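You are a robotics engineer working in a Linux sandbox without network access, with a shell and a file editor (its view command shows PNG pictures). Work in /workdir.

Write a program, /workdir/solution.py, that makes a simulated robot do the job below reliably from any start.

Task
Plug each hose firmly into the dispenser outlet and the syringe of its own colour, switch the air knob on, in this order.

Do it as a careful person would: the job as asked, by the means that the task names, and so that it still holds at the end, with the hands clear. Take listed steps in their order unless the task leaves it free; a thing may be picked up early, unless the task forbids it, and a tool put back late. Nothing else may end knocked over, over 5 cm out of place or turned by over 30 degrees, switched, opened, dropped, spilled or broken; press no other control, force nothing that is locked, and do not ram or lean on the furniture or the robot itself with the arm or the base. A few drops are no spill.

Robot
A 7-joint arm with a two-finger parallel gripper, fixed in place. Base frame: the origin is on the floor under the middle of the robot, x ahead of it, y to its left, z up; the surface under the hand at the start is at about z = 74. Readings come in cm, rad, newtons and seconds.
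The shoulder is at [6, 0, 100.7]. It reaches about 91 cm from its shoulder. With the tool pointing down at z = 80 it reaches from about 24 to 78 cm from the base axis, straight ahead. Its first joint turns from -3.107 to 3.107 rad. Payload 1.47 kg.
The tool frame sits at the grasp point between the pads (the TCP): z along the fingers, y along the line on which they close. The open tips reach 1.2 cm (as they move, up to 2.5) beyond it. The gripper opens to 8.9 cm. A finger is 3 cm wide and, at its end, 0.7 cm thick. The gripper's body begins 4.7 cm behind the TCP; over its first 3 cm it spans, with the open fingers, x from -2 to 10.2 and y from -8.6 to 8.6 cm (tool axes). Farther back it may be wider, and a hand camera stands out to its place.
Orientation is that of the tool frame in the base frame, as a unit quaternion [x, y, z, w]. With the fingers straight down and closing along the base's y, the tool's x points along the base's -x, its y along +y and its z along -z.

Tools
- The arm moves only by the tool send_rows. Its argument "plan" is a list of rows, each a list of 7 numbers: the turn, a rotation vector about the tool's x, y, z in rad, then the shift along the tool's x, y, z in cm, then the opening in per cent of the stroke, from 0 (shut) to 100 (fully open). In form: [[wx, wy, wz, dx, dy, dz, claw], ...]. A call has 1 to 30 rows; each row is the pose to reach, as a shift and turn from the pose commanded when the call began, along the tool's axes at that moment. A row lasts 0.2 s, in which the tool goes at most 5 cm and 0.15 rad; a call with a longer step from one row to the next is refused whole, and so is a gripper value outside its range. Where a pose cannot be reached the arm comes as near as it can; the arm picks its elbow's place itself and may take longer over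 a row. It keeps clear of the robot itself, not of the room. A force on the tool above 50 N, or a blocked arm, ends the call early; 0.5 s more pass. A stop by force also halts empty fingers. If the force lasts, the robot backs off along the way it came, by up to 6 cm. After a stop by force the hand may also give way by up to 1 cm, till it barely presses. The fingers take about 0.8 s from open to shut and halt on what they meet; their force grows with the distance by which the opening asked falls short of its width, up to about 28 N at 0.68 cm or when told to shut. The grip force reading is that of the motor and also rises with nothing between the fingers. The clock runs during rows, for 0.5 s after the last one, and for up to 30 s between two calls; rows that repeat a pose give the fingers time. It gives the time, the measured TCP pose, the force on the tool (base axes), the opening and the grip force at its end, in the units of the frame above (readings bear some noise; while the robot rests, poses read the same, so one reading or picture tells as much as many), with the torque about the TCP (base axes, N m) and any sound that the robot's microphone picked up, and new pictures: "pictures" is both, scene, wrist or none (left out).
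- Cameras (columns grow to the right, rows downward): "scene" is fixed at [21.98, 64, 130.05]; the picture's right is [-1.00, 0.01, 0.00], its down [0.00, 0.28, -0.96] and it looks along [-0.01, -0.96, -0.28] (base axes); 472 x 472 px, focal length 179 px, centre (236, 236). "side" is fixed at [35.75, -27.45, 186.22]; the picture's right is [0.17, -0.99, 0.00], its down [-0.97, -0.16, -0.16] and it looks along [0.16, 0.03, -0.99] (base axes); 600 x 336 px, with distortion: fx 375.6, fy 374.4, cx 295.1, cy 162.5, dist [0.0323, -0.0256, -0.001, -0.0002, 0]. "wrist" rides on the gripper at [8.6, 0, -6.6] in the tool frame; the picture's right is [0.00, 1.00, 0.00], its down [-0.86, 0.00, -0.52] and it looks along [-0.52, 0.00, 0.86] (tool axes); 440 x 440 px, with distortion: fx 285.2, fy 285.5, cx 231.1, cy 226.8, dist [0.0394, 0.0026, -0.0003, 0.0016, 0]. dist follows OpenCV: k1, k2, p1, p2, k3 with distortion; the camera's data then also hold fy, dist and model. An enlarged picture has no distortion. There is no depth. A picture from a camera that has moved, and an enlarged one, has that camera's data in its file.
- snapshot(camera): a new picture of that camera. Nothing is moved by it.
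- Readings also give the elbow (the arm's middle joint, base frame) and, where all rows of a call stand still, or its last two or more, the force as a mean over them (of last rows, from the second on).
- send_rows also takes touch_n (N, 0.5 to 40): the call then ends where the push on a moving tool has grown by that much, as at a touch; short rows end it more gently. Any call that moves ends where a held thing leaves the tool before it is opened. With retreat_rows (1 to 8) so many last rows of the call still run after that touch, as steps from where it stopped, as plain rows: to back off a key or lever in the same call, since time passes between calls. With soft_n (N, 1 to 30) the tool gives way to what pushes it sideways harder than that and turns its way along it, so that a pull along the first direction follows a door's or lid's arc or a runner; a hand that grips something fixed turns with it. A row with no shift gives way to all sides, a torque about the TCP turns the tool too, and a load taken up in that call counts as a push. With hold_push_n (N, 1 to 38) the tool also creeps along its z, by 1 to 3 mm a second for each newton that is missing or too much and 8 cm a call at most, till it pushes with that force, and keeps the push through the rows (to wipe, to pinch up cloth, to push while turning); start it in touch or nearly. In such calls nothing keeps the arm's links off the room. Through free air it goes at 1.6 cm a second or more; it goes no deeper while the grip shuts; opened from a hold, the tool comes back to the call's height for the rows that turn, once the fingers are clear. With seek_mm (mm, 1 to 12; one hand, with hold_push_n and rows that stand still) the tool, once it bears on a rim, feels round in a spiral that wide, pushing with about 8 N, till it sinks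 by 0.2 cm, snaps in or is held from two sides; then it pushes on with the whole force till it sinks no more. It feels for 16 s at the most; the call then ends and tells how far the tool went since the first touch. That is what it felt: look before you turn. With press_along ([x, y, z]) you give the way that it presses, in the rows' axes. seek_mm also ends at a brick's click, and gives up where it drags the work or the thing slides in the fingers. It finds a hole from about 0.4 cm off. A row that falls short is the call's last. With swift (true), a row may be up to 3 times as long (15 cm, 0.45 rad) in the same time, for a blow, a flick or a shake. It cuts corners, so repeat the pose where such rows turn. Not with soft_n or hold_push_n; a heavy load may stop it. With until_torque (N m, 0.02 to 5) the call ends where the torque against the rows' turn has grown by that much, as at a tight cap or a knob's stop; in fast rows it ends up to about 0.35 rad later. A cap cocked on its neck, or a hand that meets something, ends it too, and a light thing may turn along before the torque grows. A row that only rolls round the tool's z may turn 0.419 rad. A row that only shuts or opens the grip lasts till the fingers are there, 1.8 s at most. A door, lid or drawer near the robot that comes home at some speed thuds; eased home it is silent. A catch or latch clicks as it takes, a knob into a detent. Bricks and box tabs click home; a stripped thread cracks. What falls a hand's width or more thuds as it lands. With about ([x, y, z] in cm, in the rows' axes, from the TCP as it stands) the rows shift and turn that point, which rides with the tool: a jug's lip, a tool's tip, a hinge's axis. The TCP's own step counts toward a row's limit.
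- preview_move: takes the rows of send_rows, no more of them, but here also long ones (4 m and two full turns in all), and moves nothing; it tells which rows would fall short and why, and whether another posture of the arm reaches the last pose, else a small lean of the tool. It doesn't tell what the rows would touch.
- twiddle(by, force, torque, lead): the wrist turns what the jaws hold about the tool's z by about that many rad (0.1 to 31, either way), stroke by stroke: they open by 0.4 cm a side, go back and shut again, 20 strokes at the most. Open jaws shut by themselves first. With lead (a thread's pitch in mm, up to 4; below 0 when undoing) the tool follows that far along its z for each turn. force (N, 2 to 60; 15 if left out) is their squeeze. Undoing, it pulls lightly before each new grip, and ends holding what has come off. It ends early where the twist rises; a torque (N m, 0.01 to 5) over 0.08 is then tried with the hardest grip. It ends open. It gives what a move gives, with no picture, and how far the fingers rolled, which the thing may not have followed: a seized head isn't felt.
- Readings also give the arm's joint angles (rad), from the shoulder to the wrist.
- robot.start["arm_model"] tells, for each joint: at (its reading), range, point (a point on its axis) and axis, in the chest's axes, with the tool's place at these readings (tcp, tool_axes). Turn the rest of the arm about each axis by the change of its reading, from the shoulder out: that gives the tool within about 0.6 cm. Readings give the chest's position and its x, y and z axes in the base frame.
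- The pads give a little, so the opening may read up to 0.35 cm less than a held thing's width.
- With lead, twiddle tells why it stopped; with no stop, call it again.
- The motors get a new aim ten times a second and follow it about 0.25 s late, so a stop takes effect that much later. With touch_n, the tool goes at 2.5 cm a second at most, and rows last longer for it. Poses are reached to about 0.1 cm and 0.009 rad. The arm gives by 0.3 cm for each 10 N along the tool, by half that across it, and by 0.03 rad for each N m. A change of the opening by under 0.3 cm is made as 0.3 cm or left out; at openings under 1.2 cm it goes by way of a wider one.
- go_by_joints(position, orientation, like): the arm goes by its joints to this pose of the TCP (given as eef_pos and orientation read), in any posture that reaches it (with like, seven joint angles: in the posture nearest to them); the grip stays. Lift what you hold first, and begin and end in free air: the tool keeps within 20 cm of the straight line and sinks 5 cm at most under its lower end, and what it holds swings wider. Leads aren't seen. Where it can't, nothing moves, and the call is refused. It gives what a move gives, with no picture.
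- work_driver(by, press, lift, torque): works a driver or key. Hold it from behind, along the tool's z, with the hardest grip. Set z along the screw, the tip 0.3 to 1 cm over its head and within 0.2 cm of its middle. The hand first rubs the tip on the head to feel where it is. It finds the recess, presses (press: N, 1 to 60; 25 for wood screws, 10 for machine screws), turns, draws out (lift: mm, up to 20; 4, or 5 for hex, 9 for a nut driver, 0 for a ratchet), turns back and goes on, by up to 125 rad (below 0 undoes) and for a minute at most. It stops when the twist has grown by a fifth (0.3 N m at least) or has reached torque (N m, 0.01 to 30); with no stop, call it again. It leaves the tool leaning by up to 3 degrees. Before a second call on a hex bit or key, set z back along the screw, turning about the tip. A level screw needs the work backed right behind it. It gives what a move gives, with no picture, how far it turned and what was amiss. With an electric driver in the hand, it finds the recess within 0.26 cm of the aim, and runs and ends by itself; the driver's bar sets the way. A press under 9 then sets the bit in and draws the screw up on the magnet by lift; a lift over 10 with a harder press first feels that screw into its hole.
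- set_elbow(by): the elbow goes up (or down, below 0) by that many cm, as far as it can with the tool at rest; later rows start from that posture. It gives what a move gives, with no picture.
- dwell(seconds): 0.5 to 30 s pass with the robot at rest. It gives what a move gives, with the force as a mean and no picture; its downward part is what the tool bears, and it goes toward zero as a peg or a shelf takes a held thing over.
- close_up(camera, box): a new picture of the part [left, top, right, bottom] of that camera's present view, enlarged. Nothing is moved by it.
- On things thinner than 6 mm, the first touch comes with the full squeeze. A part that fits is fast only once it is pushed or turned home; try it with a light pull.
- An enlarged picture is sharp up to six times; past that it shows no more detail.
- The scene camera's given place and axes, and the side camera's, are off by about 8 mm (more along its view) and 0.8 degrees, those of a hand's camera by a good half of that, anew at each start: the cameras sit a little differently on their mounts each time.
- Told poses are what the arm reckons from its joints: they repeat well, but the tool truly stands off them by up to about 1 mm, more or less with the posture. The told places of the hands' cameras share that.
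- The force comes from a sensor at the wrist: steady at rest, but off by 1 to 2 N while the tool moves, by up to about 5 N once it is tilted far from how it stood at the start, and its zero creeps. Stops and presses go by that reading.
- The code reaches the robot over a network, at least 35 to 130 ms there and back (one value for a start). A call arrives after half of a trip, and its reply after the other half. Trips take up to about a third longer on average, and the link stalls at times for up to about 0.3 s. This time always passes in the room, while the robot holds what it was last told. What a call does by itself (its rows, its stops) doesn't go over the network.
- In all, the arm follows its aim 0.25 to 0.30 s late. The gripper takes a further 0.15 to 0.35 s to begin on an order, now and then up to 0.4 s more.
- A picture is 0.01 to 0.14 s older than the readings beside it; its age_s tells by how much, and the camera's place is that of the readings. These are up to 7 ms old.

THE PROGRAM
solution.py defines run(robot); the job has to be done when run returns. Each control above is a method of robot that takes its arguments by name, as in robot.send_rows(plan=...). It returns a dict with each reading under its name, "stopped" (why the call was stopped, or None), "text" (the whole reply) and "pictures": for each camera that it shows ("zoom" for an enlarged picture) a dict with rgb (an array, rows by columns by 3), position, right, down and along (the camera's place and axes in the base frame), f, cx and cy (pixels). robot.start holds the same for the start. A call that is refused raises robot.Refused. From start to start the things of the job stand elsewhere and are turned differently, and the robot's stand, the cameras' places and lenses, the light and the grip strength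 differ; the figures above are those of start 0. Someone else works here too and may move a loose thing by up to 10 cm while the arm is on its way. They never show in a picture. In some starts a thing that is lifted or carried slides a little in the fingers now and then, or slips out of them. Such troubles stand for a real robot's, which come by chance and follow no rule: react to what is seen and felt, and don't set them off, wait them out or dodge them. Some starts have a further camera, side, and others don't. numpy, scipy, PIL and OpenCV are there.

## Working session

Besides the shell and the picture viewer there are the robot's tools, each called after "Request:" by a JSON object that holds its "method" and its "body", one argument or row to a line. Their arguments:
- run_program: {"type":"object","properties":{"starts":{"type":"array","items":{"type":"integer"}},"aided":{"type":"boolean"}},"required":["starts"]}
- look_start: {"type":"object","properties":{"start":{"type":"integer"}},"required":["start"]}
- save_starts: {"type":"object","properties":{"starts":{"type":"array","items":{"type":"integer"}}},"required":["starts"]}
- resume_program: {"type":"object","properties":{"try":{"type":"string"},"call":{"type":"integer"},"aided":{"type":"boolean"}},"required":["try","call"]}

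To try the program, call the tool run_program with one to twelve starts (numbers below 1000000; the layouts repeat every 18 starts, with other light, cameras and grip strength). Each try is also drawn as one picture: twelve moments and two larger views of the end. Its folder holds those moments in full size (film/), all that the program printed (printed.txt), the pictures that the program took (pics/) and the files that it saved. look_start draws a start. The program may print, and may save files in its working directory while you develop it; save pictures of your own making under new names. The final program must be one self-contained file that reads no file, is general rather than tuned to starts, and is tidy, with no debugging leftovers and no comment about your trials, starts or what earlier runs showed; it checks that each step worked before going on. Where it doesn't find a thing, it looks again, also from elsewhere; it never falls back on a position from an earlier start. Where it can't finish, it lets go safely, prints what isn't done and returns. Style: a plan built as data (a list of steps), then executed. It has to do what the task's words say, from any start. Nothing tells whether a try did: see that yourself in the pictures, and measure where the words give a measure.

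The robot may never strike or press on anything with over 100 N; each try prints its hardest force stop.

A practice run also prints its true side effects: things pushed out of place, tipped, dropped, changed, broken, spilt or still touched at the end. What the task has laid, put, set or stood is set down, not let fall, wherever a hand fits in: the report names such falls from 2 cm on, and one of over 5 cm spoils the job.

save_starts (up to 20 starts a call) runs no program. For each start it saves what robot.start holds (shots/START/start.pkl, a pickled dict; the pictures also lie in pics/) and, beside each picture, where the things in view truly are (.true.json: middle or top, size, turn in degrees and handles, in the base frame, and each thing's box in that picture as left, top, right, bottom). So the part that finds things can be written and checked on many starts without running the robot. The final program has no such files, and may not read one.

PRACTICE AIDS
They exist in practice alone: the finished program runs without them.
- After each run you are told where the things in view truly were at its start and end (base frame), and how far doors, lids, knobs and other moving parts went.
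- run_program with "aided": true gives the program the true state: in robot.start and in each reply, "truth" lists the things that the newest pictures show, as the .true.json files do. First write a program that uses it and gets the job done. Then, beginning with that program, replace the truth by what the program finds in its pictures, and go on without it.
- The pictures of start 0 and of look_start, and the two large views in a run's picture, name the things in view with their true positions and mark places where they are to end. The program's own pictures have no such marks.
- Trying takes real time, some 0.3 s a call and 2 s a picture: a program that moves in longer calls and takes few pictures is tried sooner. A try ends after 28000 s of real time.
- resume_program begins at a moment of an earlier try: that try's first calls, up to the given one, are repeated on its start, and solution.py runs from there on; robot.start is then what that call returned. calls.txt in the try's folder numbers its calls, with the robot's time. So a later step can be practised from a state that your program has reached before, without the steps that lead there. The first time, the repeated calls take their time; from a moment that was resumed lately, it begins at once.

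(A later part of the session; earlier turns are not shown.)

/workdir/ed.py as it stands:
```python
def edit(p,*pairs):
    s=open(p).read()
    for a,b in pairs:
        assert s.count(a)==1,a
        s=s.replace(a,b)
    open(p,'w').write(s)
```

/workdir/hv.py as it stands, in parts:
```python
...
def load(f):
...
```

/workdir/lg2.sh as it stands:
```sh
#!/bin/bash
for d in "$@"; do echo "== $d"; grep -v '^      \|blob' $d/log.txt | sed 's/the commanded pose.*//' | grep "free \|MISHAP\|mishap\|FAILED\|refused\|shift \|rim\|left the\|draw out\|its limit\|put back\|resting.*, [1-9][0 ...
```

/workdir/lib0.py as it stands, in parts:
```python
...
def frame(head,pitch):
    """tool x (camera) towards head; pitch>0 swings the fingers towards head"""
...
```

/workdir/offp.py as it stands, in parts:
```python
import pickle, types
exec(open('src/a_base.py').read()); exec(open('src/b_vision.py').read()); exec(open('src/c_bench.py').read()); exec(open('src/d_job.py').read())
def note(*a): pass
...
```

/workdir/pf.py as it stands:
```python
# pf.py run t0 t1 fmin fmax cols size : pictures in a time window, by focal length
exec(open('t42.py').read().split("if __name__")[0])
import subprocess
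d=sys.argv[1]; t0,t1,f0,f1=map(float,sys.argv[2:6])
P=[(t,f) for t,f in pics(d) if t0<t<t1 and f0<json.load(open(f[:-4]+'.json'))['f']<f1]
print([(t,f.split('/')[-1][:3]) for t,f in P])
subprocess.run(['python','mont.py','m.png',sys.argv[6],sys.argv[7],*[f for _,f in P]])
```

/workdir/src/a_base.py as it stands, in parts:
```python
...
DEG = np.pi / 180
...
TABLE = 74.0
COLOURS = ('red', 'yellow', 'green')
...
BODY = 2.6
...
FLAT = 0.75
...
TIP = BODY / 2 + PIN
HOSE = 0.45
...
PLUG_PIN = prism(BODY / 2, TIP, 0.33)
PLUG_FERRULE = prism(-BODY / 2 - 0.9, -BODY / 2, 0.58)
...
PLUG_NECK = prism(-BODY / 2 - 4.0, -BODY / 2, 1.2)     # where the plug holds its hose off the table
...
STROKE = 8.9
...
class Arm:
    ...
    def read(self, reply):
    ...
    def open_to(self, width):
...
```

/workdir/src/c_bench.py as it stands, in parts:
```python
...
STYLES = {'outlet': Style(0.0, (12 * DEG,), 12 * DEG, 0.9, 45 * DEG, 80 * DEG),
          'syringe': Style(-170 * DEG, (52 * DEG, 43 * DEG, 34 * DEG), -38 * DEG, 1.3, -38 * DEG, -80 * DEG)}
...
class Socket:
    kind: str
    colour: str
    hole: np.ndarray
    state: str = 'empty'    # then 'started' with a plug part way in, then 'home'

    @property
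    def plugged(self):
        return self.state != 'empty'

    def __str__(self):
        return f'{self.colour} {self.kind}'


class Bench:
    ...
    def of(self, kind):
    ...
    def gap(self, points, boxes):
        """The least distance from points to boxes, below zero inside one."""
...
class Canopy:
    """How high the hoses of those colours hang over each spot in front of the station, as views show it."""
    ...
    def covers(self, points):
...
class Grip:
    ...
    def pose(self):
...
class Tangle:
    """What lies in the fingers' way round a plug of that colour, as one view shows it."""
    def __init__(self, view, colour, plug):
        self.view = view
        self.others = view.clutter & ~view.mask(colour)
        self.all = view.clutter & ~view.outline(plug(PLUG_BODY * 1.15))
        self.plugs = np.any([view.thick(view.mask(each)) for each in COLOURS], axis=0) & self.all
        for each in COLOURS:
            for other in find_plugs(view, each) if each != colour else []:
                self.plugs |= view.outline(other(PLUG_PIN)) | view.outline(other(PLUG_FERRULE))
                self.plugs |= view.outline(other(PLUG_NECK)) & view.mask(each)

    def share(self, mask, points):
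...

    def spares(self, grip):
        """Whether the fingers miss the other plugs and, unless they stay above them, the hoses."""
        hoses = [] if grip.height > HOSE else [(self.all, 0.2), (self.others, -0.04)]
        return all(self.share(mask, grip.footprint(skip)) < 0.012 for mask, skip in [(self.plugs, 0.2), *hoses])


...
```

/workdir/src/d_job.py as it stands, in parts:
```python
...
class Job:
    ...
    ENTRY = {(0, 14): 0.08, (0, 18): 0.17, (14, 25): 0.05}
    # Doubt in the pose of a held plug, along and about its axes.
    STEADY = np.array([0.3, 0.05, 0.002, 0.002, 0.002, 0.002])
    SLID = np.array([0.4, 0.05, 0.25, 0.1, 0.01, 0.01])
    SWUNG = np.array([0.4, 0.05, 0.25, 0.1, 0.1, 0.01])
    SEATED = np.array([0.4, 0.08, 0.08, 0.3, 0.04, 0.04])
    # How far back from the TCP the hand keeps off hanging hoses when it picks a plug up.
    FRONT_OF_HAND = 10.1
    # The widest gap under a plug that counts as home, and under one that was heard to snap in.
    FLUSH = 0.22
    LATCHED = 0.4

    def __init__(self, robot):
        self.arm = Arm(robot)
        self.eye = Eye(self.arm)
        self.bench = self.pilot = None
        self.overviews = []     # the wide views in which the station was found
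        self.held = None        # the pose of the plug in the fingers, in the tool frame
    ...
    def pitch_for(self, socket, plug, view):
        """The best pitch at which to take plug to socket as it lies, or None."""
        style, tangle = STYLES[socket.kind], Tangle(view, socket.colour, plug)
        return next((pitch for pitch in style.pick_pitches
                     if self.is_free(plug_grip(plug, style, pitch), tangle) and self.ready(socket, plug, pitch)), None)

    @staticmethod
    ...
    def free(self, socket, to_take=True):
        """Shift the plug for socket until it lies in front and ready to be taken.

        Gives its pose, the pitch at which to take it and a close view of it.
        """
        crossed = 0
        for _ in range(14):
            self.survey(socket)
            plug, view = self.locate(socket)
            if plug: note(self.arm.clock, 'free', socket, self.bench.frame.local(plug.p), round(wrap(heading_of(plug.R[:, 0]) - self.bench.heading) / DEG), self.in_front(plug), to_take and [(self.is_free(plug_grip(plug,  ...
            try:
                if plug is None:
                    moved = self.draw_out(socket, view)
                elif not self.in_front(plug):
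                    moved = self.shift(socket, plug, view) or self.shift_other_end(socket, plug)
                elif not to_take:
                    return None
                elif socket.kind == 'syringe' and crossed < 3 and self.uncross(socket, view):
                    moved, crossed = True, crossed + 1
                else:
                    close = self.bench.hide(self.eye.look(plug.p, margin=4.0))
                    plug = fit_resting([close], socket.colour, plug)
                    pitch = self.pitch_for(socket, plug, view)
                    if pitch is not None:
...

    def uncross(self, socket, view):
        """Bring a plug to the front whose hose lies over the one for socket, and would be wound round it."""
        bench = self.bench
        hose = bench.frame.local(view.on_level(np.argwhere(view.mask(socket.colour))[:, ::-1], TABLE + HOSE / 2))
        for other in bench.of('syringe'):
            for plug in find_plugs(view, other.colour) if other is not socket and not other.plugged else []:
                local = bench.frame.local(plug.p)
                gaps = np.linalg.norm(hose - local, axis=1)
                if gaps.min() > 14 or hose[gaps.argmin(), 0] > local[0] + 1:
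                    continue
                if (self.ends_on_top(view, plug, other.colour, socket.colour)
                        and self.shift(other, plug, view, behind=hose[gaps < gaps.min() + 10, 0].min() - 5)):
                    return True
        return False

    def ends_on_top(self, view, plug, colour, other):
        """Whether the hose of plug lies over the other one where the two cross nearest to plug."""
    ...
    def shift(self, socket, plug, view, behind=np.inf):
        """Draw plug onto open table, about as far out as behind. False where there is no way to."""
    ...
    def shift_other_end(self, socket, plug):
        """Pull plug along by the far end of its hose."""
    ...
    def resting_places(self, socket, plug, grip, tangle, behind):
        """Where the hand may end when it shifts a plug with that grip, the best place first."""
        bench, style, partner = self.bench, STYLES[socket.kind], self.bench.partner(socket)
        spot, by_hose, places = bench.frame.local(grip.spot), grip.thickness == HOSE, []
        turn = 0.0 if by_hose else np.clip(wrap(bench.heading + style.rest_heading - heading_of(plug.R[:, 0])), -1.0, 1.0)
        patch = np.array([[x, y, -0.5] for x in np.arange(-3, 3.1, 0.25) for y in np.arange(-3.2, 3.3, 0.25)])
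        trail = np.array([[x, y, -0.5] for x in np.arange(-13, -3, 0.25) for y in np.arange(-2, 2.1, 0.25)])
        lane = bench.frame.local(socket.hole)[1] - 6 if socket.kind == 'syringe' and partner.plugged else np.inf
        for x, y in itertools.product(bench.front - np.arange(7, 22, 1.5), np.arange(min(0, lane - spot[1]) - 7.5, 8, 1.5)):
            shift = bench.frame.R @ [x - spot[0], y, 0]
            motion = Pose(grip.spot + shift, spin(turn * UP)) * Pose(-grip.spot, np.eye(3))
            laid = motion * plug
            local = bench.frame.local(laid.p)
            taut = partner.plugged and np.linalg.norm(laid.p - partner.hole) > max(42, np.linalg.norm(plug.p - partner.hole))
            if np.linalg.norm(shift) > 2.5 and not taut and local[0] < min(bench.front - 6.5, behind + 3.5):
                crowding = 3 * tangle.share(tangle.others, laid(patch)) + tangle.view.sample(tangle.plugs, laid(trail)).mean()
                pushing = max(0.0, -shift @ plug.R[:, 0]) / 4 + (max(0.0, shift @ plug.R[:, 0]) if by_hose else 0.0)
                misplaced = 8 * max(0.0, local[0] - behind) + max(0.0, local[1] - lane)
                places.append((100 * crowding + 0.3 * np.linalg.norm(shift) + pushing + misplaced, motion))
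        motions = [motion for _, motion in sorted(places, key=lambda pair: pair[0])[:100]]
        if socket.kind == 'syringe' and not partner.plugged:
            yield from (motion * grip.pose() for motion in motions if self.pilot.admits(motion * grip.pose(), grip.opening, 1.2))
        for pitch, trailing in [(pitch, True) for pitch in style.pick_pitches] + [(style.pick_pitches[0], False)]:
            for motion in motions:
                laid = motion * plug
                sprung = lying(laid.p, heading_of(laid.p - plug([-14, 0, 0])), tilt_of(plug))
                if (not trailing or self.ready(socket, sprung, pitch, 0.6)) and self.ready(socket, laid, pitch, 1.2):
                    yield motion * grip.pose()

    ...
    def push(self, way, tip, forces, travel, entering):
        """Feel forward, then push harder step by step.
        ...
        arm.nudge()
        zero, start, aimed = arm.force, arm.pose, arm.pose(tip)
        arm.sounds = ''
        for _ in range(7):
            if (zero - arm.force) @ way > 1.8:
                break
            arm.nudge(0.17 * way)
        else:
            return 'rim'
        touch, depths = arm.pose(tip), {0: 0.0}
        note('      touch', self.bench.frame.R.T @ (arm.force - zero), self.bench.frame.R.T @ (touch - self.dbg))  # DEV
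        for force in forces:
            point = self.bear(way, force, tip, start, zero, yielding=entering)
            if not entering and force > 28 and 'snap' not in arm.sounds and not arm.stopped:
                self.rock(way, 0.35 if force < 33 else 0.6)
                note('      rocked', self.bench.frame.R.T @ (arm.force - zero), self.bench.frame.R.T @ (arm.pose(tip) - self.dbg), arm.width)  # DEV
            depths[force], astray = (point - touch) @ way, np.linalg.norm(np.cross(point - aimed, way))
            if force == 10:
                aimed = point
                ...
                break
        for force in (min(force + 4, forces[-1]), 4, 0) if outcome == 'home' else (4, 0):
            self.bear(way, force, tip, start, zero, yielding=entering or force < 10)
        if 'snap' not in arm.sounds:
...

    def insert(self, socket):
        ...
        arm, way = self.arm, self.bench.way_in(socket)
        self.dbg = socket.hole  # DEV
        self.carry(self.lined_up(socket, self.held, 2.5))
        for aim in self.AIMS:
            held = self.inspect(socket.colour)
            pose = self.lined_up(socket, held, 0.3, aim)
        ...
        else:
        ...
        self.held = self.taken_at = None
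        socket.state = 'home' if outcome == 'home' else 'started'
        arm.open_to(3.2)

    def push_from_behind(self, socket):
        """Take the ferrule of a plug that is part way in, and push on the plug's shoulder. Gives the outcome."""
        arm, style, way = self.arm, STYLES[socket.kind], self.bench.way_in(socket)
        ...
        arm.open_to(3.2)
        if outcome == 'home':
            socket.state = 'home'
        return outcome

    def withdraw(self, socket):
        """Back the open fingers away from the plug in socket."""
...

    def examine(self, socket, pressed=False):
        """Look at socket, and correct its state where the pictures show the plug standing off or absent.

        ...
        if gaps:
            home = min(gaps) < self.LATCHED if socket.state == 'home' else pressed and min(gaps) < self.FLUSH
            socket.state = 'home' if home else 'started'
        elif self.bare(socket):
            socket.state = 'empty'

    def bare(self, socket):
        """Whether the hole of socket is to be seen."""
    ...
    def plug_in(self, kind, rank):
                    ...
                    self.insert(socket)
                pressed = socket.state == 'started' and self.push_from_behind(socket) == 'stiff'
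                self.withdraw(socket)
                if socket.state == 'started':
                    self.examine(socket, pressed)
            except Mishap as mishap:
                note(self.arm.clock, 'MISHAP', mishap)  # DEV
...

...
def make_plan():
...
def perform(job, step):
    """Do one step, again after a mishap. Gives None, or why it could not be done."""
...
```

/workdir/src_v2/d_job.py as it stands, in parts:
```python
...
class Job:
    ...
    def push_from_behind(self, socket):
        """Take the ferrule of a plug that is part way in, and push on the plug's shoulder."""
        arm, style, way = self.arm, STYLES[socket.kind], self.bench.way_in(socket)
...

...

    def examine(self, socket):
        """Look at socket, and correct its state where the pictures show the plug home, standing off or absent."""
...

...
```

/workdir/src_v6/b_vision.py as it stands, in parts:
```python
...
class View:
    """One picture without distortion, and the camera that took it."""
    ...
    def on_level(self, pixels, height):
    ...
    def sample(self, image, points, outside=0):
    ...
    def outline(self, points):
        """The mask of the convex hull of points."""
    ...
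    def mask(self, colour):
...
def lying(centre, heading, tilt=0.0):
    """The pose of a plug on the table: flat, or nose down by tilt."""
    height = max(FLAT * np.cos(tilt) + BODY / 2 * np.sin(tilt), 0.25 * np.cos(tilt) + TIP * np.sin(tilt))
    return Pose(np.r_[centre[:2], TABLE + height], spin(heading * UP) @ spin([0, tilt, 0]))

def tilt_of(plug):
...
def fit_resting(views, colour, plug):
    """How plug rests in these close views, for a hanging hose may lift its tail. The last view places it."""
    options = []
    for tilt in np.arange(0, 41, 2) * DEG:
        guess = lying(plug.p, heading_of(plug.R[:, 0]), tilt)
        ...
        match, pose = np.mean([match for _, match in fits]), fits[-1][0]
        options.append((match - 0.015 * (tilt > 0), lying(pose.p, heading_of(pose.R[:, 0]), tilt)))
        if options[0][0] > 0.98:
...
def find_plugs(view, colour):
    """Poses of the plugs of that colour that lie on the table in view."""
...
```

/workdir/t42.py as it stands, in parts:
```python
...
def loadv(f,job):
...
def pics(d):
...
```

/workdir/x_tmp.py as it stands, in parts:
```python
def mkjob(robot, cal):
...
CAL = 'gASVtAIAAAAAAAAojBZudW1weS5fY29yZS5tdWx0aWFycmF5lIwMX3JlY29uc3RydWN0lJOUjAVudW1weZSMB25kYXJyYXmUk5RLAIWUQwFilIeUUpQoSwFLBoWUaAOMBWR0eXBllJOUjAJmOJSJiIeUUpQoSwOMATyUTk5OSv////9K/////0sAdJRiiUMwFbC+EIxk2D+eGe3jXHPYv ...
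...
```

```bash
cd /workdir && grep -B12 -A8 'passed its limit' runs/043_start91/log.txt | cut -c1-130; for d in runs/04[23]_*; do awk -v d=$d '/ferrule/{b=1} /behind/{b=0} b&&/snap/{getline a; getline c; print d, a, c}' $d/log.txt; done | cut -c1-170
```

```text
   down [ 0.03 -0.01 -0.06] [ 0.1  0.3 -0.5]
   width 1.67
   inspect [-0.02 -0.01 -0.  ] [-0.   -0.01  0.  ] 0.999 1.67 tip [-0.02 -0.01  0.  ]
   carry 5 [array([-13.21, -33.9 ,  79.5 ]), array([-16.66, -27.75,  94.74]), array([ -6.66, -27.75,  94.74])]
   inspect [-0.   -0.01 -0.  ] [-0.   -0.04  0.01] 0.993 1.67 tip [-0.   -0.01  0.  ]
      touch [-0.7   0.59  2.68] [-0.04 -0.01 -0.1 ]
      5 [ 0.08 -0.18  3.53] [-0.03 -0.01 -0.15] 1.67
      10 [-0.81 -0.4   8.61] [-0.02 -0.01 -0.28] 1.67
      14 [-0.12 -0.16 12.87] [-0.02 -0.   -0.42] 1.67
      18 [ 1.94 -0.63 16.4 ] [-0.04 -0.   -0.44] 1.67
      22 [-0.16  0.06 20.61] [-0.03 -0.01 -0.52] 1.67
      25 [ 1.2  -0.51 24.24] [-0.03  0.02 -0.56] 1.67
   ! 538.4 stopped in row 3: the force on the tool passed its limit at 50 N (the readings are from after the stop); the commanded 
      28 [ 0.44 -0.28 24.52] [-0.14 -0.   -1.05] 1.67
      32 [-2.29  0.84  8.61] [-0.14 -0.01 -1.04] 1.67
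      4 [-0.12  0.08  4.44] [-0.13 -0.01 -1.03] 1.67
      0 [ 2.23 -0.91  0.18] [-0.14 -0.01 -1.04] 1.67
      -4 [-2.23  0.86 -6.03] [-0.14 -0.02 -1.03] 1.67
      0 [ 0.76 -0.65 -0.18] [-0.14 -0.01 -1.03] 1.67
545.2 insert red syringe (0, 0) home
   via hub
runs/042_start123       27 [-0.73 -1.1  24.87] [-0.21  0.04 -0.49] 0.77       24 [-5.09  0.38 22.7 ] [-0.23  0.04 -0.49] 0.77
runs/042_start141       31 [-1.2  -2.34 24.17] [-0.24 -0.01 -0.52] 0.77       28 [-4.68 -1.81 29.89] [-0.23 -0.05 -0.53] 0.77
runs/042_start58       31 [-0.79 -2.53 26.13] [-0.27 -0.09 -0.56] 0.8       28 [-5.37 -3.29 28.34] [-0.28 -0.11 -0.56] 0.8
runs/042_start58       rocked [-1.04 -2.86 25.46] [-0.32 -0.04 -0.56] 0.77       28 [-5.14 -2.3  28.97] [-0.25 -0.1  -0.57] 0.77
runs/042_start59       27 [-19.38  -0.63  -1.14] [0.46 0.04 0.18] 0.8       24 [-23.84   0.     0.08] [0.47 0.02 0.13] 0.8
runs/042_start59       31 [ 0.48 -1.69 26.78] [-0.09 -0.03 -0.56] 0.8       28 [-0.42 -1.92 28.01] [-0.1  -0.05 -0.56] 0.8
runs/042_start62       27 [-17.85   0.17  -1.15] [0.47 0.08 0.28] 0.8       24 [-23.39   0.3    0.98] [0.51 0.03 0.09] 0.8
runs/042_start62       31 [-0.02 -1.69 25.97] [-0.21 -0.01 -0.55] 0.8       28 [-4.77 -0.74 29.05] [-0.21 -0.01 -0.55] 0.8
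runs/042_start63       27 [-0.73 -1.47 23.52] [-0.26 -0.08 -0.51] 0.76       24 [-4.12 -0.51 24.84] [-0.25 -0.08 -0.51] 0.76
runs/042_start64       rocked [-26.28   1.47  -5.66] [ 0.35  0.03 -0.  ] 0.64       28 [-26.93   2.66  -6.65] [ 0.36  0.01 -0.03] 0.64
runs/042_start64       31 [-0.84 -1.75 25.55] [-0.19  0.12 -0.55] 0.76       28 [-5.68  1.47 30.63] [-0.19  0.1  -0.55] 0.76
runs/042_start66       22 [-18.46   0.73  -2.24] [0.15 0.02 0.  ] 0.81       19 [-18.73   1.08  -2.65] [ 0.15  0.04 -0.  ] 0.81
runs/042_start66       27 [-23.48   0.96  -2.16] [ 0.27 -0.05  0.1 ] 0.65       24 [-25.19   0.14  -0.32] [ 0.32 -0.07  0.02] 0.65
runs/042_start66       31 [-2.39 -0.29 30.53] [-0.33  0.05 -0.51] 0.59       28 [-5.96  0.94  0.53] [-0.14  0.07 -0.47] 0.59
runs/042_start66       31 [-1.08 -0.29 25.97] [-0.24  0.03 -0.59] 0.78       28 [-7.57  2.07 29.87] [-0.23  0.01 -0.59] 0.78
runs/042_start85       rocked [-20.14   1.14  -5.11] [0.46 0.08 0.03] 0.75       28 [-28.12   1.63  -3.06] [0.46 0.07 0.01] 0.75
runs/043_start103       22 [ 1.33 -0.97 18.54] [-0.08 -0.02 -0.24] 0.73       26 [ 0.11 -1.24 26.63] [-0.   -0.03 -0.28] 0.73
runs/043_start66       31 [-24.35   1.03  -0.75] [ 0.4  -0.04  0.12] 0.71       35 [-32.1    1.93  -0.98] [ 0.42 -0.03  0.06] 0.71
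runs/043_start66       31 [-1.17 -0.97 26.02] [-0.28  0.01 -0.56] 0.71       35 [-7.84 -1.56 35.35] [-0.3   0.02 -0.56] 0.71
runs/043_start66       31 [ 0.23 -1.88 26.26] [-0.2   0.   -0.57] 0.71       35 [-5.82 -0.66 36.44] [-0.23 -0.01 -0.57] 0.71
runs/043_start73       27 [-21.33   2.02  -0.92] [0.44 0.01 0.16] 0.75       31 [-31.36   1.66   2.84] [0.45 0.03 0.15] 0.75
runs/043_start76       27 [-0.01 -1.9  23.27] [-0.22  0.01 -0.43] 0.73       31 [-3.22 -2.11 29.92] [-0.23 -0.01 -0.44] 0.73
runs/043_start76       31 [-3.17 -1.27 26.58] [-0.23  0.   -0.6 ] 0.76       35 [-6.26 -0.94 35.35] [-0.25 -0.02 -0.61] 0.76
runs/043_start76       31 [-0.2  -1.7  25.61] [-0.22  0.05 -0.54] 0.81       35 [-4.6  -1.06 34.23] [-0.25 -0.06 -0.57] 0.81
runs/043_start77       27 [-1.2  -1.93 22.54] [-0.18 -0.04 -0.53] 0.77       31 [-3.86 -2.72 30.11] [-0.2  -0.08 -0.54] 0.77
runs/043_start79       31 [-26.96   0.33  -1.18] [0.34 0.11 0.19] 0.81       35 [-28.45   0.24  -1.32] [ 0.43 -0.01 -0.05] 0.81
runs/043_start79       31 [-23.83   0.91  -0.76] [0.54 0.07 0.13] 0.87       35 [-32.86   0.99  -1.52] [0.58 0.03 0.03] 0.87
runs/043_start79       31 [-1.46 -1.79 27.15] [-0.29  0.01 -0.58] 0.76       35 [-7.1  -1.1  35.49] [-0.3   0.01 -0.59] 0.76
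runs/043_start79       31 [ 7.92 -3.29 23.45] [ 0.35  0.28 -0.73] 0.31       35 [12.4  -1.98 34.46] [ 0.28  0.24 -0.76] 0.31
runs/043_start84       31 [-1.72 -1.75 26.1 ] [-0.25 -0.05 -0.56] 0.68       35 [-6.   -1.88 36.52] [-0.27 -0.06 -0.57] 0.68
runs/043_start91       rocked [-23.92  -0.28  -7.14] [ 0.6  -0.   -0.22] 0.73       39 [-34.61   0.21 -11.69] [ 0.61 -0.02 -0.25] 0.73
runs/043_start92       31 [-1.2  -1.22 26.71] [-0.27 -0.04 -0.55] 0.75       35 [-8.61  0.21 36.25] [-0.28 -0.05 -0.55] 0.75
runs/043_start92       31 [-0.86 -1.78 25.46] [-0.19 -0.06 -0.57] 0.85       35 [-3.36 -1.39 35.34] [-0.22 -0.05 -0.57] 0.85
runs/043_start93       31 [-27.17  -0.79  -1.98] [0.24 0.06 0.02] 0.68       35 [-35.11  -0.41  -0.98] [0.25 0.07 0.  ] 0.68
runs/043_start93       31 [-22.92   0.12  -0.81] [ 0.65 -0.02  0.36] 0.76       35 [-33.49  -0.31   1.9 ] [ 0.68 -0.1   0.22] 0.79
```

```bash
cd /workdir && python - <<'E'
from ed import edit
edit('src/c_bench.py',('''    state: str = 'empty'    # then 'started' with a plug part way in, then 'home'
''','''    state: str = 'empty'    # then 'started' with a plug part way in, then 'home'
    snapped: bool = False   # whether its plug was heard to snap in
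    presses: int = 0        # how often its plug was pressed with full force
'''))
edit('src/b_vision.py',
('''    """The pose of a plug on the table: flat, or nose down by tilt."""
    height = max(FLAT * np.cos(tilt) + BODY / 2 * np.sin(tilt), 0.25''','''    """The pose of a plug on the table: flat, or nose down by tilt (up, below zero)."""
    height = max(FLAT * np.cos(tilt) + BODY / 2 * abs(np.sin(tilt)), 0.25'''),
('''for a hanging hose may lift its tail. The last view places it."""''','''for a hose may lift either of its ends. The last view places it."""'''),
('''    for tilt in np.arange(0, 41, 2) * DEG:''','''    for tilt in np.r_[0:41:2, -28:-7:4] * DEG:'''),
('''0.015 * (tilt > 0)''','''0.015 * (tilt != 0)'''))
edit('src/d_job.py',
('''    # The widest gap under a plug that counts as home, and under one that was heard to snap in.
''','''    # The widest gap under a plug that counts as home, and under one that has snapped in and will go no farther.
'''),
('''        style, tangle = STYLES[socket.kind], Tangle(view, socket.colour, plug)
        return next(''','''        style, tangle = STYLES[socket.kind], Tangle(view, socket.colour, plug)
        if tilt_of(plug) < -4 * DEG:
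            return None
        return next('''),
('''        for _ in range(14):
            self.survey''','''        for attempt in range(16):
            self.survey'''),
('''                    moved = self.shift(socket, plug, view) or self.shift_other_end(socket, plug)
                if not moved:''','''                    remedies = (self.shift, self.make_way) if attempt % 3 < 2 else (self.make_way, self.shift)
                    moved = any(remedy(socket, plug, view) for remedy in remedies) or self.shift_other_end(socket, plug)
                if not moved:'''),
('''    def uncross(self, socket, view):
        """Bring a plug to the front whose hose lies over the one for socket, and would be wound round it."""
        bench = self.bench
        hose = bench.frame.local(view.on_level(np.argwhere(view.mask(socket.colour))[:, ::-1], TABLE + HOSE / 2))
        for other in bench.of('syringe'):
            for plug in find_plugs(view, other.colour) if other is not socket and not other.plugged else []:
                local = bench.frame.local(plug.p)
                gaps = np.linalg.norm(hose - local, axis=1)
                if gaps.min() > 14 or hose[gaps.argmin(), 0] > local[0] + 1:
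                    continue
                if (self.ends_on_top(view, plug, other.colour, socket.colour)
                        and self.shift(other, plug, view, behind=hose[gaps < gaps.min() + 10, 0].min() - 5)):
                    return True
        return False
''','''    def neighbours(self, socket, view):
        """The other empty sockets of that kind, each with a plug of its colour that lies in view."""
        return [(other, plug) for other in self.bench.of(socket.kind) if other is not socket and not other.plugged
                for plug in find_plugs(view, other.colour)]

    def make_way(self, socket, plug, view):
        """Shift a plug nearby whose hose lies against the one for socket."""
        around = plug([[x, y, -0.4] for x in np.arange(-2.5, 2.6, 0.2) for y in np.arange(-2.2, 2.3, 0.2)])
        return any(self.shift(other, near, view) for other, near in self.neighbours(socket, view)
                   if np.linalg.norm(near.p - plug.p) < 12 and view.sample(view.mask(other.colour), around).mean() > 0.03)

    def uncross(self, socket, view):
        """Bring a plug to the front whose hose lies over the one for socket, and would be wound round it."""
        bench = self.bench
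        hose = bench.frame.local(view.on_level(np.argwhere(view.mask(socket.colour))[:, ::-1], TABLE + HOSE / 2))
        for other, plug in self.neighbours(socket, view):
            local = bench.frame.local(plug.p)
            gaps = np.linalg.norm(hose - local, axis=1)
            if gaps.min() > 14 or hose[gaps.argmin(), 0] > local[0] + 1:
                continue
            if (self.ends_on_top(view, plug, other.colour, socket.colour)
                    and self.shift(other, plug, view, behind=hose[gaps < gaps.min() + 10, 0].min() - 5)):
                return True
        return False
'''),
('''        for force in (min(force + 4, forces[-1]), 4, 0) if outcome == 'home' else (4, 0):
            self.bear''','''        seating = [min(force + 4, forces[-1])] if outcome == 'home' and arm.width > 0.5 else []
        for force in (*seating, 4, 0):
            self.bear'''),
('''        socket.state = 'home' if outcome == 'home' else 'started'
        arm.open_to(3.2)
''','''        socket.snapped, socket.presses = outcome == 'home', 0
        socket.state = 'home' if socket.snapped else 'started'
        arm.open_to(3.2)
'''),
('''and push on the plug's shoulder. Gives the outcome."""''','''and push on the plug's shoulder."""'''),
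('''        else:
            return 'rim'
        self.dbg = socket.hole  # DEV
        outcome = self.push(way, arm.pose.local''','''        else:
            return
        self.dbg = socket.hole  # DEV
        outcome = self.push(way, arm.pose.local'''),
('''        if outcome == 'home':
            socket.state = 'home'
        return outcome
''','''        if outcome == 'home':
            socket.state, socket.snapped = 'home', True
        elif outcome == 'stiff':
            socket.presses += 1
'''),
('''    def examine(self, socket, pressed=False):''','''    def examine(self, socket):'''),
('''            home = min(gaps) < self.LATCHED if socket.state == 'home' else pressed and min(gaps) < self.FLUSH
            socket.state = 'home' if home else 'started'
        elif self.bare(socket):
            socket.state = 'empty'
''','''            limit = self.LATCHED if socket.snapped and socket.presses > 1 else self.FLUSH
            socket.state = 'home' if min(gaps) < limit and (socket.snapped or socket.presses) else 'started'
        elif self.bare(socket):
            socket.state, socket.snapped, socket.presses = 'empty', False, 0
'''),
('''                pressed = socket.state == 'started' and self.push_from_behind(socket) == 'stiff'
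                self.withdraw(socket)
                if socket.state == 'started':
                    self.examine(socket, pressed)
''','''                short = socket.state == 'started'
                if short:
                    self.push_from_behind(socket)
                self.withdraw(socket)
                if short:
                    self.examine(socket)
'''))
E
python build.py && cat > t61.py <<'E'
exec(open('t42.py').read().split("if __name__")[0])
d='runs/043_start79'; job=mkjob(7,d+'/cal.pkl'); b=job.bench; pilot=job.pilot
for s in b.sockets:
    if s.kind=='outlet' or s.colour=='green': s.state='home'
def note(*a): print(*a)
v=loadv(f'{d}/pics/384_zoom.png',job); plug=[p for p in find_plugs(v,'red')][0]
c=loadv(f'{d}/pics/385_zoom.png',job); h=loadv(f'{d}/pics/388_zoom.png',job)
p=fit_resting([c],'red',plug); print(tilt_of(p)/DEG); p=fit_resting([c,h],'red',plug); print(tilt_of(p)/DEG)
def raw(f):
    dd=json.load(open(f[:-4]+'.json')); dd['rgb']=np.array(Image.open(f).convert('RGB')); return View(dd,job.eye.mount,job.eye.gain)
pilot.canopy=Canopy(b,[raw(f'{d}/pics/{n}_zoom.png') for n in (419,421,423)],['green'])
v=loadv(f'{d}/pics/426_zoom.png',job); plug=find_plugs(v,'red')[0]
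s=[s for s in b.of('syringe') if s.colour=='red'][0]
job.arm.open_to=lambda w:1/0
try: print(job.make_way(s,plug,v))
except ZeroDivisionError: print('moves')
E
python t61.py
```

```text
    blob red [39.7 39.5 74.7] 16 overlap 0.92 [0.2 0. ]
   resting 0.953 [(np.float64(0.976), -16)]
-15.999999999999993
   resting 0.956 [(np.float64(0.977), -16)]
-16.0
    blob red [40.3 40.1 74.7] 17 overlap 0.95 [0.3 0. ]
    blob yellow [44.8 41.  74.7] 22 overlap 0.95 [0.2 0. ]
    blob green [21.8 61.7 74.7] -32 overlap 0.78 [0.8 0.6]
   shift [-23.8 -33.7  74.7] -68 0 1.732 0.1 [ 9.1 -6.1  0. ] 6
moves
```

```bash
cd /workdir && python - <<'E'
from ed import edit
edit('src/d_job.py',
('''                pushing = max(0.0, -shift''','''                swept = np.linspace(plug([-13, 0, 0]), np.linspace(plug.p, laid.p, 15)[6:], 30)
                crowding += 0.08 * tangle.view.sample(tangle.plugs, swept).max()
                pushing = max(0.0, -shift'''))
E
python t61.py | tail -2; sed -n '/def resting_places/,/# -- taking/p' src/d_job.py
```

```text
   shift [-23.8 -33.7  74.7] -68 0 1.732 0.1 [ 9.1 -6.1  0. ] 6
moves
    def resting_places(self, socket, plug, grip, tangle, behind):
        """Where the hand may end when it shifts a plug with that grip, the best place first."""
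        bench, style, partner = self.bench, STYLES[socket.kind], self.bench.partner(socket)
        spot, by_hose, places = bench.frame.local(grip.spot), grip.thickness == HOSE, []
        turn = 0.0 if by_hose else np.clip(wrap(bench.heading + style.rest_heading - heading_of(plug.R[:, 0])), -1.0, 1.0)
        patch = np.array([[x, y, -0.5] for x in np.arange(-3, 3.1, 0.25) for y in np.arange(-3.2, 3.3, 0.25)])
        trail = np.array([[x, y, -0.5] for x in np.arange(-13, -3, 0.25) for y in np.arange(-2, 2.1, 0.25)])
        lane = bench.frame.local(socket.hole)[1] - 6 if socket.kind == 'syringe' and partner.plugged else np.inf
        for x, y in itertools.product(bench.front - np.arange(7, 22, 1.5), np.arange(min(0, lane - spot[1]) - 7.5, 8, 1.5)):
            shift = bench.frame.R @ [x - spot[0], y, 0]
            motion = Pose(grip.spot + shift, spin(turn * UP)) * Pose(-grip.spot, np.eye(3))
            laid = motion * plug
            local = bench.frame.local(laid.p)
            taut = partner.plugged and np.linalg.norm(laid.p - partner.hole) > max(42, np.linalg.norm(plug.p - partner.hole))
            if np.linalg.norm(shift) > 2.5 and not taut and local[0] < min(bench.front - 6.5, behind + 3.5):
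                crowding = 3 * tangle.share(tangle.others, laid(patch)) + tangle.view.sample(tangle.plugs, laid(trail)).mean()
                swept = np.linspace(plug([-13, 0, 0]), np.linspace(plug.p, laid.p, 15)[6:], 30)
                crowding += 0.08 * tangle.view.sample(tangle.plugs, swept).max()
                pushing = max(0.0, -shift @ plug.R[:, 0]) / 4 + (max(0.0, shift @ plug.R[:, 0]) if by_hose else 0.0)
                misplaced = 8 * max(0.0, local[0] - behind) + max(0.0, local[1] - lane)
                places.append((100 * crowding + 0.3 * np.linalg.norm(shift) + pushing + misplaced, motion))
        motions = [motion for _, motion in sorted(places, key=lambda pair: pair[0])[:100]]
        if socket.kind == 'syringe' and not partner.plugged:
            yield from (motion * grip.pose() for motion in motions if self.pilot.admits(motion * grip.pose(), grip.opening, 1.2))
        for pitch, trailing in [(pitch, True) for pitch in style.pick_pitches] + [(style.pick_pitches[0], False)]:
            for motion in motions:
                laid = motion * plug
                sprung = lying(laid.p, heading_of(laid.p - plug([-14, 0, 0])), tilt_of(plug))
                if (not trailing or self.ready(socket, sprung, pitch, 0.6)) and self.ready(socket, laid, pitch, 1.2):
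                    yield motion * grip.pose()

    # -- taking and leaving
```

```bash
cd /workdir && python - <<'E'
from ed import edit
edit('src/d_job.py',
('''                swept = np.linspace(plug([-13, 0, 0]), np.linspace(plug.p, laid.p, 15)[6:], 30)
                crowding += 0.08 * tangle.view.sample(tangle.plugs, swept).max()
''',''))
E
cat x_resume.py; awk '$2>620 && $2<646' runs/043_start79/calls.txt; cat > e1.py <<'E'
def run(robot):
    job = mkjob(robot, CAL); b = job.bench; job.arm.opening = 100 * job.arm.width / STROKE
    for s in b.sockets:
        if s.kind == 'outlet' or s.colour == 'green': s.state, s.snapped = 'home', True
    for step in make_plan()[9:]:
        print(step.aim, perform(job, step))
E
python mkx.py runs/043_start79/cal.pkl e1.py
```

```text
def mkjob(robot, cal):
    if 'wrist' not in (robot.start.get('pictures') or {}):
        r = robot.snapshot(camera='wrist'); robot.start.update({k: v for k, v in r.items() if k != 'text'})
    job = Job(robot)
    mount, gain, knob, socks = pickle.loads(__import__('base64').b64decode(cal))
    job.bench = Bench(knob, {c: h for k, c, h in socks if k == 'syringe'}, job.arm.chain.shoulder)
    job.bench.sockets += [Socket(k, c, h) for k, c, h in socks if k == 'outlet']
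    job.bench.settle(); job.pilot = Pilot(job.arm, job.bench); job.eye.mount = mount; job.eye.gain = gain
    return job
def sock(job, kind, colour):
    return next(s for s in job.bench.of(kind) if s.colour == colour)
def truth(job, colour):
    out = []
    for t in job.eye.truth or []:
        if t['name'].startswith(colour + ' hose plug'): out.append((job.bench.frame.local(t['centre']), t.get('yaw'), t.get('size')))
    return out
365 621.0 s send_rows
366 622.2 s send_rows
367 624.9 s send_rows
368 626.5 s send_rows
369 628.6 s send_rows
370 631.2 s go_by_joints
371 631.3 s close_up
372 634.7 s go_by_joints
373 634.8 s close_up
374 638.2 s go_by_joints
375 638.3 s close_up
376 641.0 s go_by_joints
377 642.6 s send_rows
378 642.7 s close_up
379 643.1 s close_up
380 643.4 s close_up
381 645.6 s send_rows
```

Request:
{"method": "resume_program", "body": {
  "try": "043_start79",
  "call": 369
}}

```text
start 79: the program ran to its end; ended at 1167 s after 316 calls; force stops 0; side effects: none; picture: runs/044_start79/film.png
truly, at the start (base frame, cm): yellow hose middle [24.3, 40.9, 74.3]; yellow hose plug middle [0.1, 41.2, 74.7], turned 89.0 degrees; yellow hose plug middle [48.5, 40.7, 74.7], turned -91.0 degrees; green hose middle [36.0, 56.2, 74.3]; green hose plug middle [11.7, 55.5, 74.7], turned 95.0 degrees; green hose plug middle [59.9, 60.1, 74.7], turned -85.0 degrees; red hose middle [29.3, 60.1, 74.8]; red hose plug middle [4.2, 57.3, 74.7], turned 100.0 degrees; red hose plug middle [51.9, 65.8, 74.7], turned -79.0 degrees; air knob middle [11.1, 64.6, 84.2], turned to 0.0 degrees (shut 0.0, open 90.0)
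truly, at the end (base frame, cm): yellow hose middle [29.5, 54.6, 83.7]; yellow hose plug middle [13.5, 58.7, 78.5], turned 2.0 degrees; yellow hose plug middle [45.0, 60.0, 89.7], turned 129.0 degrees; green hose middle [29.3, 54.3, 82.2]; green hose plug middle [19.3, 58.7, 78.5], turned 1.0 degrees; green hose plug middle [32.0, 60.0, 89.7], turned 131.0 degrees; red hose middle [22.7, 53.7, 82.1]; red hose plug middle [7.7, 58.7, 78.5], turned 3.0 degrees; red hose plug middle [38.5, 59.9, 89.8], turned 113.0 degrees; air knob middle [11.1, 64.6, 84.2], turned to 90.0 degrees (shut 0.0, open 90.0)
truly, parts that move: air knob turns from 0 (shut) to 90 (open) degrees: 0 at the start, 0 to 90 on the way, 90 at the end
plug the second syringe None
plug the third syringe None
check all plugs None
switch the air on None
take the hand clear None
```

```bash
cd /workdir && ./lg2.sh runs/044_start79; python snaps.py 'runs/044_*'; grep gap runs/044_start79/log.txt; python pf.py runs/044_start79 0 2000 1500 5000 4 330
```

```text
== runs/044_start79
644.7 free red syringe [-24.74 -29.14  74.75] -73 True [(False, True), (False, True), (False, True)]
   shift [-23.82 -33.73  74.73] -68 0 1.732 0.1 [ 9.13 -6.13  0.  ] 6
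688.0 free red syringe [-16.38 -34.91  74.72] -96 True [(False, False), (False, False), (False, False)]
   shift [-16.36 -34.85  74.75] -80 12 1.732 0.1 [-7.1   1.57  0.  ] 6
734.1 free red syringe [-23.46 -33.3   74.75] -76 True [(False, True), (False, True), (False, True)]
   shift [-21.26 -38.06  74.75] -63 12 1.732 0.1 [ 1.8  -1.88  0.  ] 6
776.7 free red syringe [-21.69 -34.79  74.76] -105 True [(False, False), (False, True), (False, True)]
   shift [-21.45 -34.1   74.75] -89 25 1.732 0.1 [-3.62  3.03  0.  ] 6
818.0 free red syringe [-24.75 -31.87  74.74] -84 True [(False, True), (False, True), (False, True)]
   shift [-24.7  -32.54  74.75] -83 40 1.732 0.1 [3.98 0.68 0.  ] 6
869.8 free red syringe [-20.67 -31.23  74.74] -79 True [(False, True), (False, True), (False, True)]
   shift [-19.64 -36.87  74.75] -79 0 1.732 0.1 [ 4.95 -2.99  0.  ] 6
910.8 free red syringe [-16.37 -34.27  74.74] -89 True [(False, False), (False, False), (False, True)]
   shift [-16.36 -35.48  74.75] -89 25 1.732 0.1 [-8.78  1.5   0.  ] 6
953.8 free red syringe [-25.34 -33.01  74.75] -83 True [(False, True), (False, True), (False, True)]
   shift [-25.38 -32.28  74.75] -85 0 1.732 0.51 [ 3.19 -1.07  0.  ] 6
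993.1 free red syringe [-21.96 -34.02  74.75] -81 True [(True, True), (True, True), (True, True)]
1061.4 free yellow syringe [-26.09 -39.4   74.73] -94 True [(True, True), (True, True), (True, True)]
044_start79 sr:h19 sy:h21
   gap red syringe [-0.04 -0.01  0.01] 1.0
   gap yellow syringe [ 0.03 -0.04  0.08] 0.98
   gap green syringe [-0.06  0.08  0.05] 0.98
   gap red outlet [ 0.07 -0.01 -0.  ] 1.0
   gap yellow outlet [ 0.04 -0.04  0.  ] 0.99
   gap green outlet [ 0.08 -0.09  0.01] 1.0
[(645.5, '432'), (688.6, '457'), (734.8, '483'), (777.4, '509'), (828.9, '535'), (870.6, '560'), (911.5, '585'), (954.7, '610'), (993.7, '633'), (1061.9, '677'), (1123.9, '718'), (1129.1, '722'), (1134.6, '726'), (1140.0, '730'), (1164.2, '743')]
```

View /workdir/m.png

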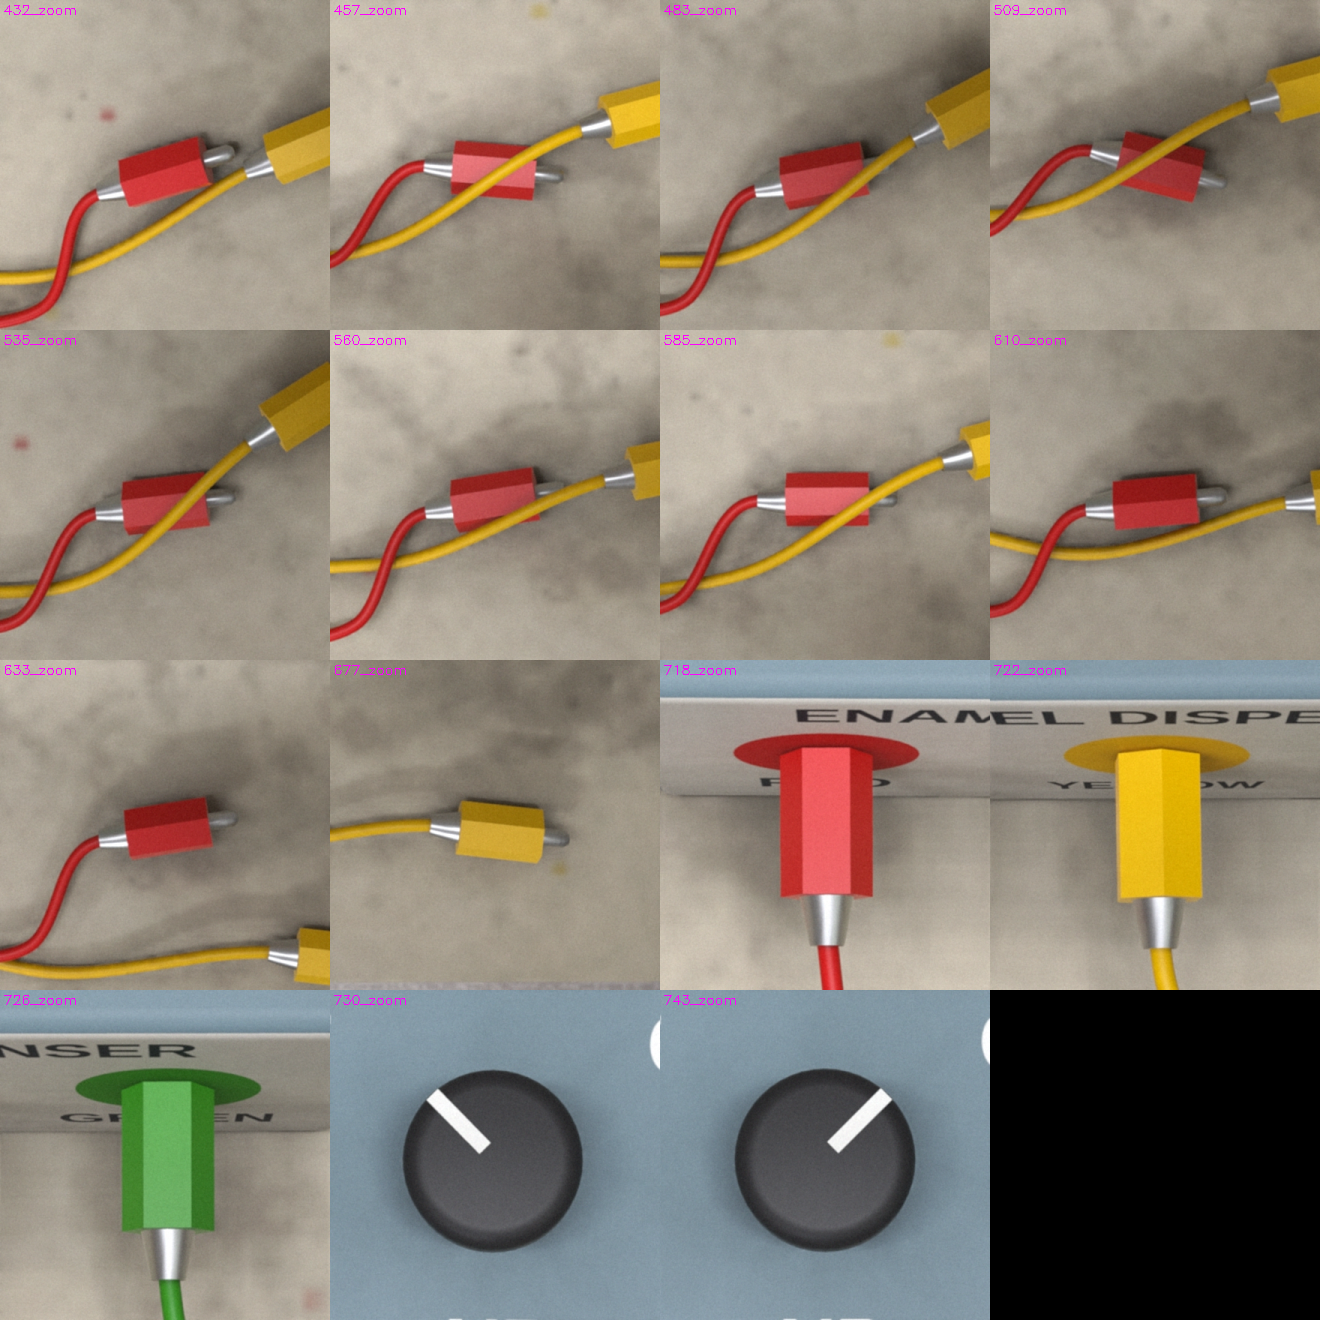

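```bash
cd /workdir && python - <<'E'
from ed import edit
edit('src/c_bench.py',
('''        for each in COLOURS:
            for other in find_plugs(view, each) if each != colour else []:
                self.plugs |= view.outline(other(PLUG_PIN)) | view.outline(other(PLUG_FERRULE))
                self.plugs |= view.outline(other(PLUG_NECK)) & view.mask(each)
''','''        self.loose = [other for each in COLOURS if each != colour for other in find_plugs(view, each)]
        for other in self.loose:
            self.plugs |= view.outline(other(PLUG_PIN)) | view.outline(other(PLUG_FERRULE))
            self.plugs |= view.outline(other(PLUG_NECK)) & view.mask(max(COLOURS, key=lambda c: view.sample(view.mask(c), other.p)))
'''))
edit('src/c_bench.py',
('''        self.loose = [other for each in COLOURS if each != colour for other in find_plugs(view, each)]
        for other in self.loose:
            self.plugs |= view.outline(other(PLUG_PIN)) | view.outline(other(PLUG_FERRULE))
            self.plugs |= view.outline(other(PLUG_NECK)) & view.mask(max(COLOURS, key=lambda c: view.sample(view.mask(c), other.p)))
''','''        self.loose = [(each, other) for each in COLOURS if each != colour for other in find_plugs(view, each)]
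        for each, other in self.loose:
            self.plugs |= view.outline(other(PLUG_PIN)) | view.outline(other(PLUG_FERRULE))
            self.plugs |= view.outline(other(PLUG_NECK)) & view.mask(each)
'''),
('''    def spares(self, grip):''','''    def covers(self, plug):
        """Whether another hose lies across plug."""
        return self.share(self.others, plug([[x, 0, 0.4] for x in np.arange(-2.8, TIP, 0.1)])) > 0.07

    def fouling(self, plug, laid):
        """How badly the hose sweeps over other plugs, or comes to lie on them, when plug goes to laid."""
        lines = np.linspace(plug([-13, 0, 0]), np.linspace(plug.p, laid.p, 9)[3:], 25)
        gaps = [np.linalg.norm(lines - other.p, axis=2).min(0) for _, other in self.loose]
        return sum(max(0.0, 3 - gap[-1]) + max(0.0, 2 - gap.min()) for gap in gaps)

    def spares(self, grip):'''))
edit('src/d_job.py',
('''        trail = np.array([[x, y, -0.5] for x in np.arange(-13, -3, 0.25) for y in np.arange(-2, 2.1, 0.25)])
''',''),
('''                crowding = 3 * tangle.share(tangle.others, laid(patch)) + tangle.view.sample(tangle.plugs, laid(trail)).mean()
''','''                crowding = 300 * tangle.share(tangle.others, laid(patch)) + 5 * tangle.fouling(plug, laid)
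'''),
('''(100 * crowding + 0.3''','''(crowding + 0.3'''),
('''np.arange(7, 22, 1.5), np.arange(min''','''np.arange(7, 23, 1.5), np.arange(min'''),
('''                    remedies = (self.shift, self.make_way) if attempt % 3 < 2 else (self.make_way, self.shift)
''','''                    covered = Tangle(view, socket.colour, plug).covers(plug)
                    remedies = (self.make_way, self.shift) if covered or attempt % 3 == 2 else (self.shift, self.make_way)
'''))
E
python t61.py | tail -2; cat >> t61.py <<'E'
for d,n,c,ks in (('runs/044_start79',7,'red',None),('runs/043_start92',2,'yellow',None),('runs/042_start66',12,'green',None)):
    job=mkjob(n,'runs/043_start79/cal.pkl' if n==7 else d+'/cal.pkl'); note=lambda *a:None
    P=pics(d)
    for (t,f),(t2,f2) in zip(P,P[1:]):
        if json.load(open(f[:-4]+'.json'))['f']<400 and json.load(open(f2[:-4]+'.json'))['f']>900 and t2-t<2:
            v=loadv(f,job)
            for plug in find_plugs(v,c):
                T=Tangle(v,c,plug); print(d[5:],t,f[-12:-9],job.bench.frame.local(plug.p),round(T.share(T.others, plug([[x, 0, 0.4] for x in np.arange(-2.8, TIP, 0.1)])),2))
E
python t61.py | tail -n +7
```

```text
   shift [-23.8 -33.7  74.7] -68 0 1.732 0.1 [-2.9 -3.1  0. ] 6
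moves
    blob yellow [44.8 41.  74.7] 22 overlap 0.95 [0.2 0. ]
    blob green [21.8 61.7 74.7] -32 overlap 0.78 [0.8 0.6]
   shift [-23.8 -33.7  74.7] -68 0 1.732 0.1 [-2.9 -3.1  0. ] 6
moves
044_start79 644.8 430 [-24.7 -29.1  74.7] 0.0
044_start79 688.0 455 [-16.4 -34.9  74.7] 0.08
044_start79 734.1 481 [-23.5 -33.3  74.7] 0.2
044_start79 776.8 507 [-21.7 -34.8  74.8] 0.12
044_start79 818.1 533 [-24.8 -31.9  74.7] 0.14
044_start79 869.9 558 [-20.7 -31.2  74.7] 0.06
044_start79 910.9 583 [-16.4 -34.3  74.7] 0.14
044_start79 953.9 608 [-25.3 -33.   74.8] 0.0
044_start79 993.2 632 [-22.  -34.   74.7] 0.0
043_start92 81.2 070 [-27.6  12.2  74.7] 0.0
043_start92 112.5 091 [-27.6  12.2  74.7] 0.11
043_start92 160.9 132 [-27.6  12.2  74.7] 0.1
043_start92 189.0 150 [-19.1  13.7  74.7] 0.0
043_start92 214.2 167 [-16.3  13.7  74.7] 0.0
043_start92 233.3 180 [-16.2  13.7  74.7] 0.0
043_start92 259.6 197 [-13.4  13.8  74.7] 0.0
043_start92 278.4 210 [-13.4  13.8  74.7] 0.0
043_start92 307.8 228 [-20.8  15.2  74.7] 0.0
043_start92 334.9 246 [-23.6  15.2  74.7] 0.0
043_start92 474.9 332 [-6.1 -4.4 74.8] 0.0
043_start92 517.0 353 [-6.  -4.3 74.8] 0.0
043_start92 578.6 391 [-6.1 -4.3 74.8] 0.0
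043_start92 613.1 411 [-5.1 -3.2 74.8] 0.0
043_start92 689.5 464 [-24.2 -34.   74.7] 0.0
043_start92 719.6 480 [-24.  -34.1  74.8] 0.0
043_start92 803.6 540 [-24.  -34.1  74.7] 0.0
043_start92 851.8 563 [-24.  -34.1  74.7] 0.0
043_start92 936.5 621 [-24.  -34.1  74.7] 0.0
042_start66 86.8 065 [-17.1  17.2  74.8] 0.0
042_start66 141.2 108 [-5.2 -9.6 74.8] 0.0
042_start66 250.3 184 [-5.2 -9.5 74.8] 0.0
042_start66 326.7 238 [-13.2 -34.3  74.7] 0.03
042_start66 355.0 256 [-16.3 -35.9  74.8] 0.0
042_start66 379.6 274 [-16.1 -35.9  74.8] 0.0
042_start66 411.6 293 [-5.3 -5.4 74.8] 0.0
042_start66 411.6 293 [-19.4 -37.2  74.8] 0.01
042_start66 442.9 312 [-13.5 -37.3  74.8] 0.02
042_start66 466.9 328 [-5.3 -5.5 74.8] 0.0
042_start66 466.9 328 [-13.8 -37.4  74.7] 0.03
042_start66 496.5 346 [-17.9 -37.5  74.8] 0.02
042_start66 519.8 362 [-18.2 -37.7  74.8] 0.0
042_start66 550.1 380 [-5.3 -5.5 74.8] 0.0
042_start66 550.1 380 [-20.6 -31.8  74.7] 0.0
042_start66 704.9 482 [-5.3 -5.5 74.8] 0.0
```

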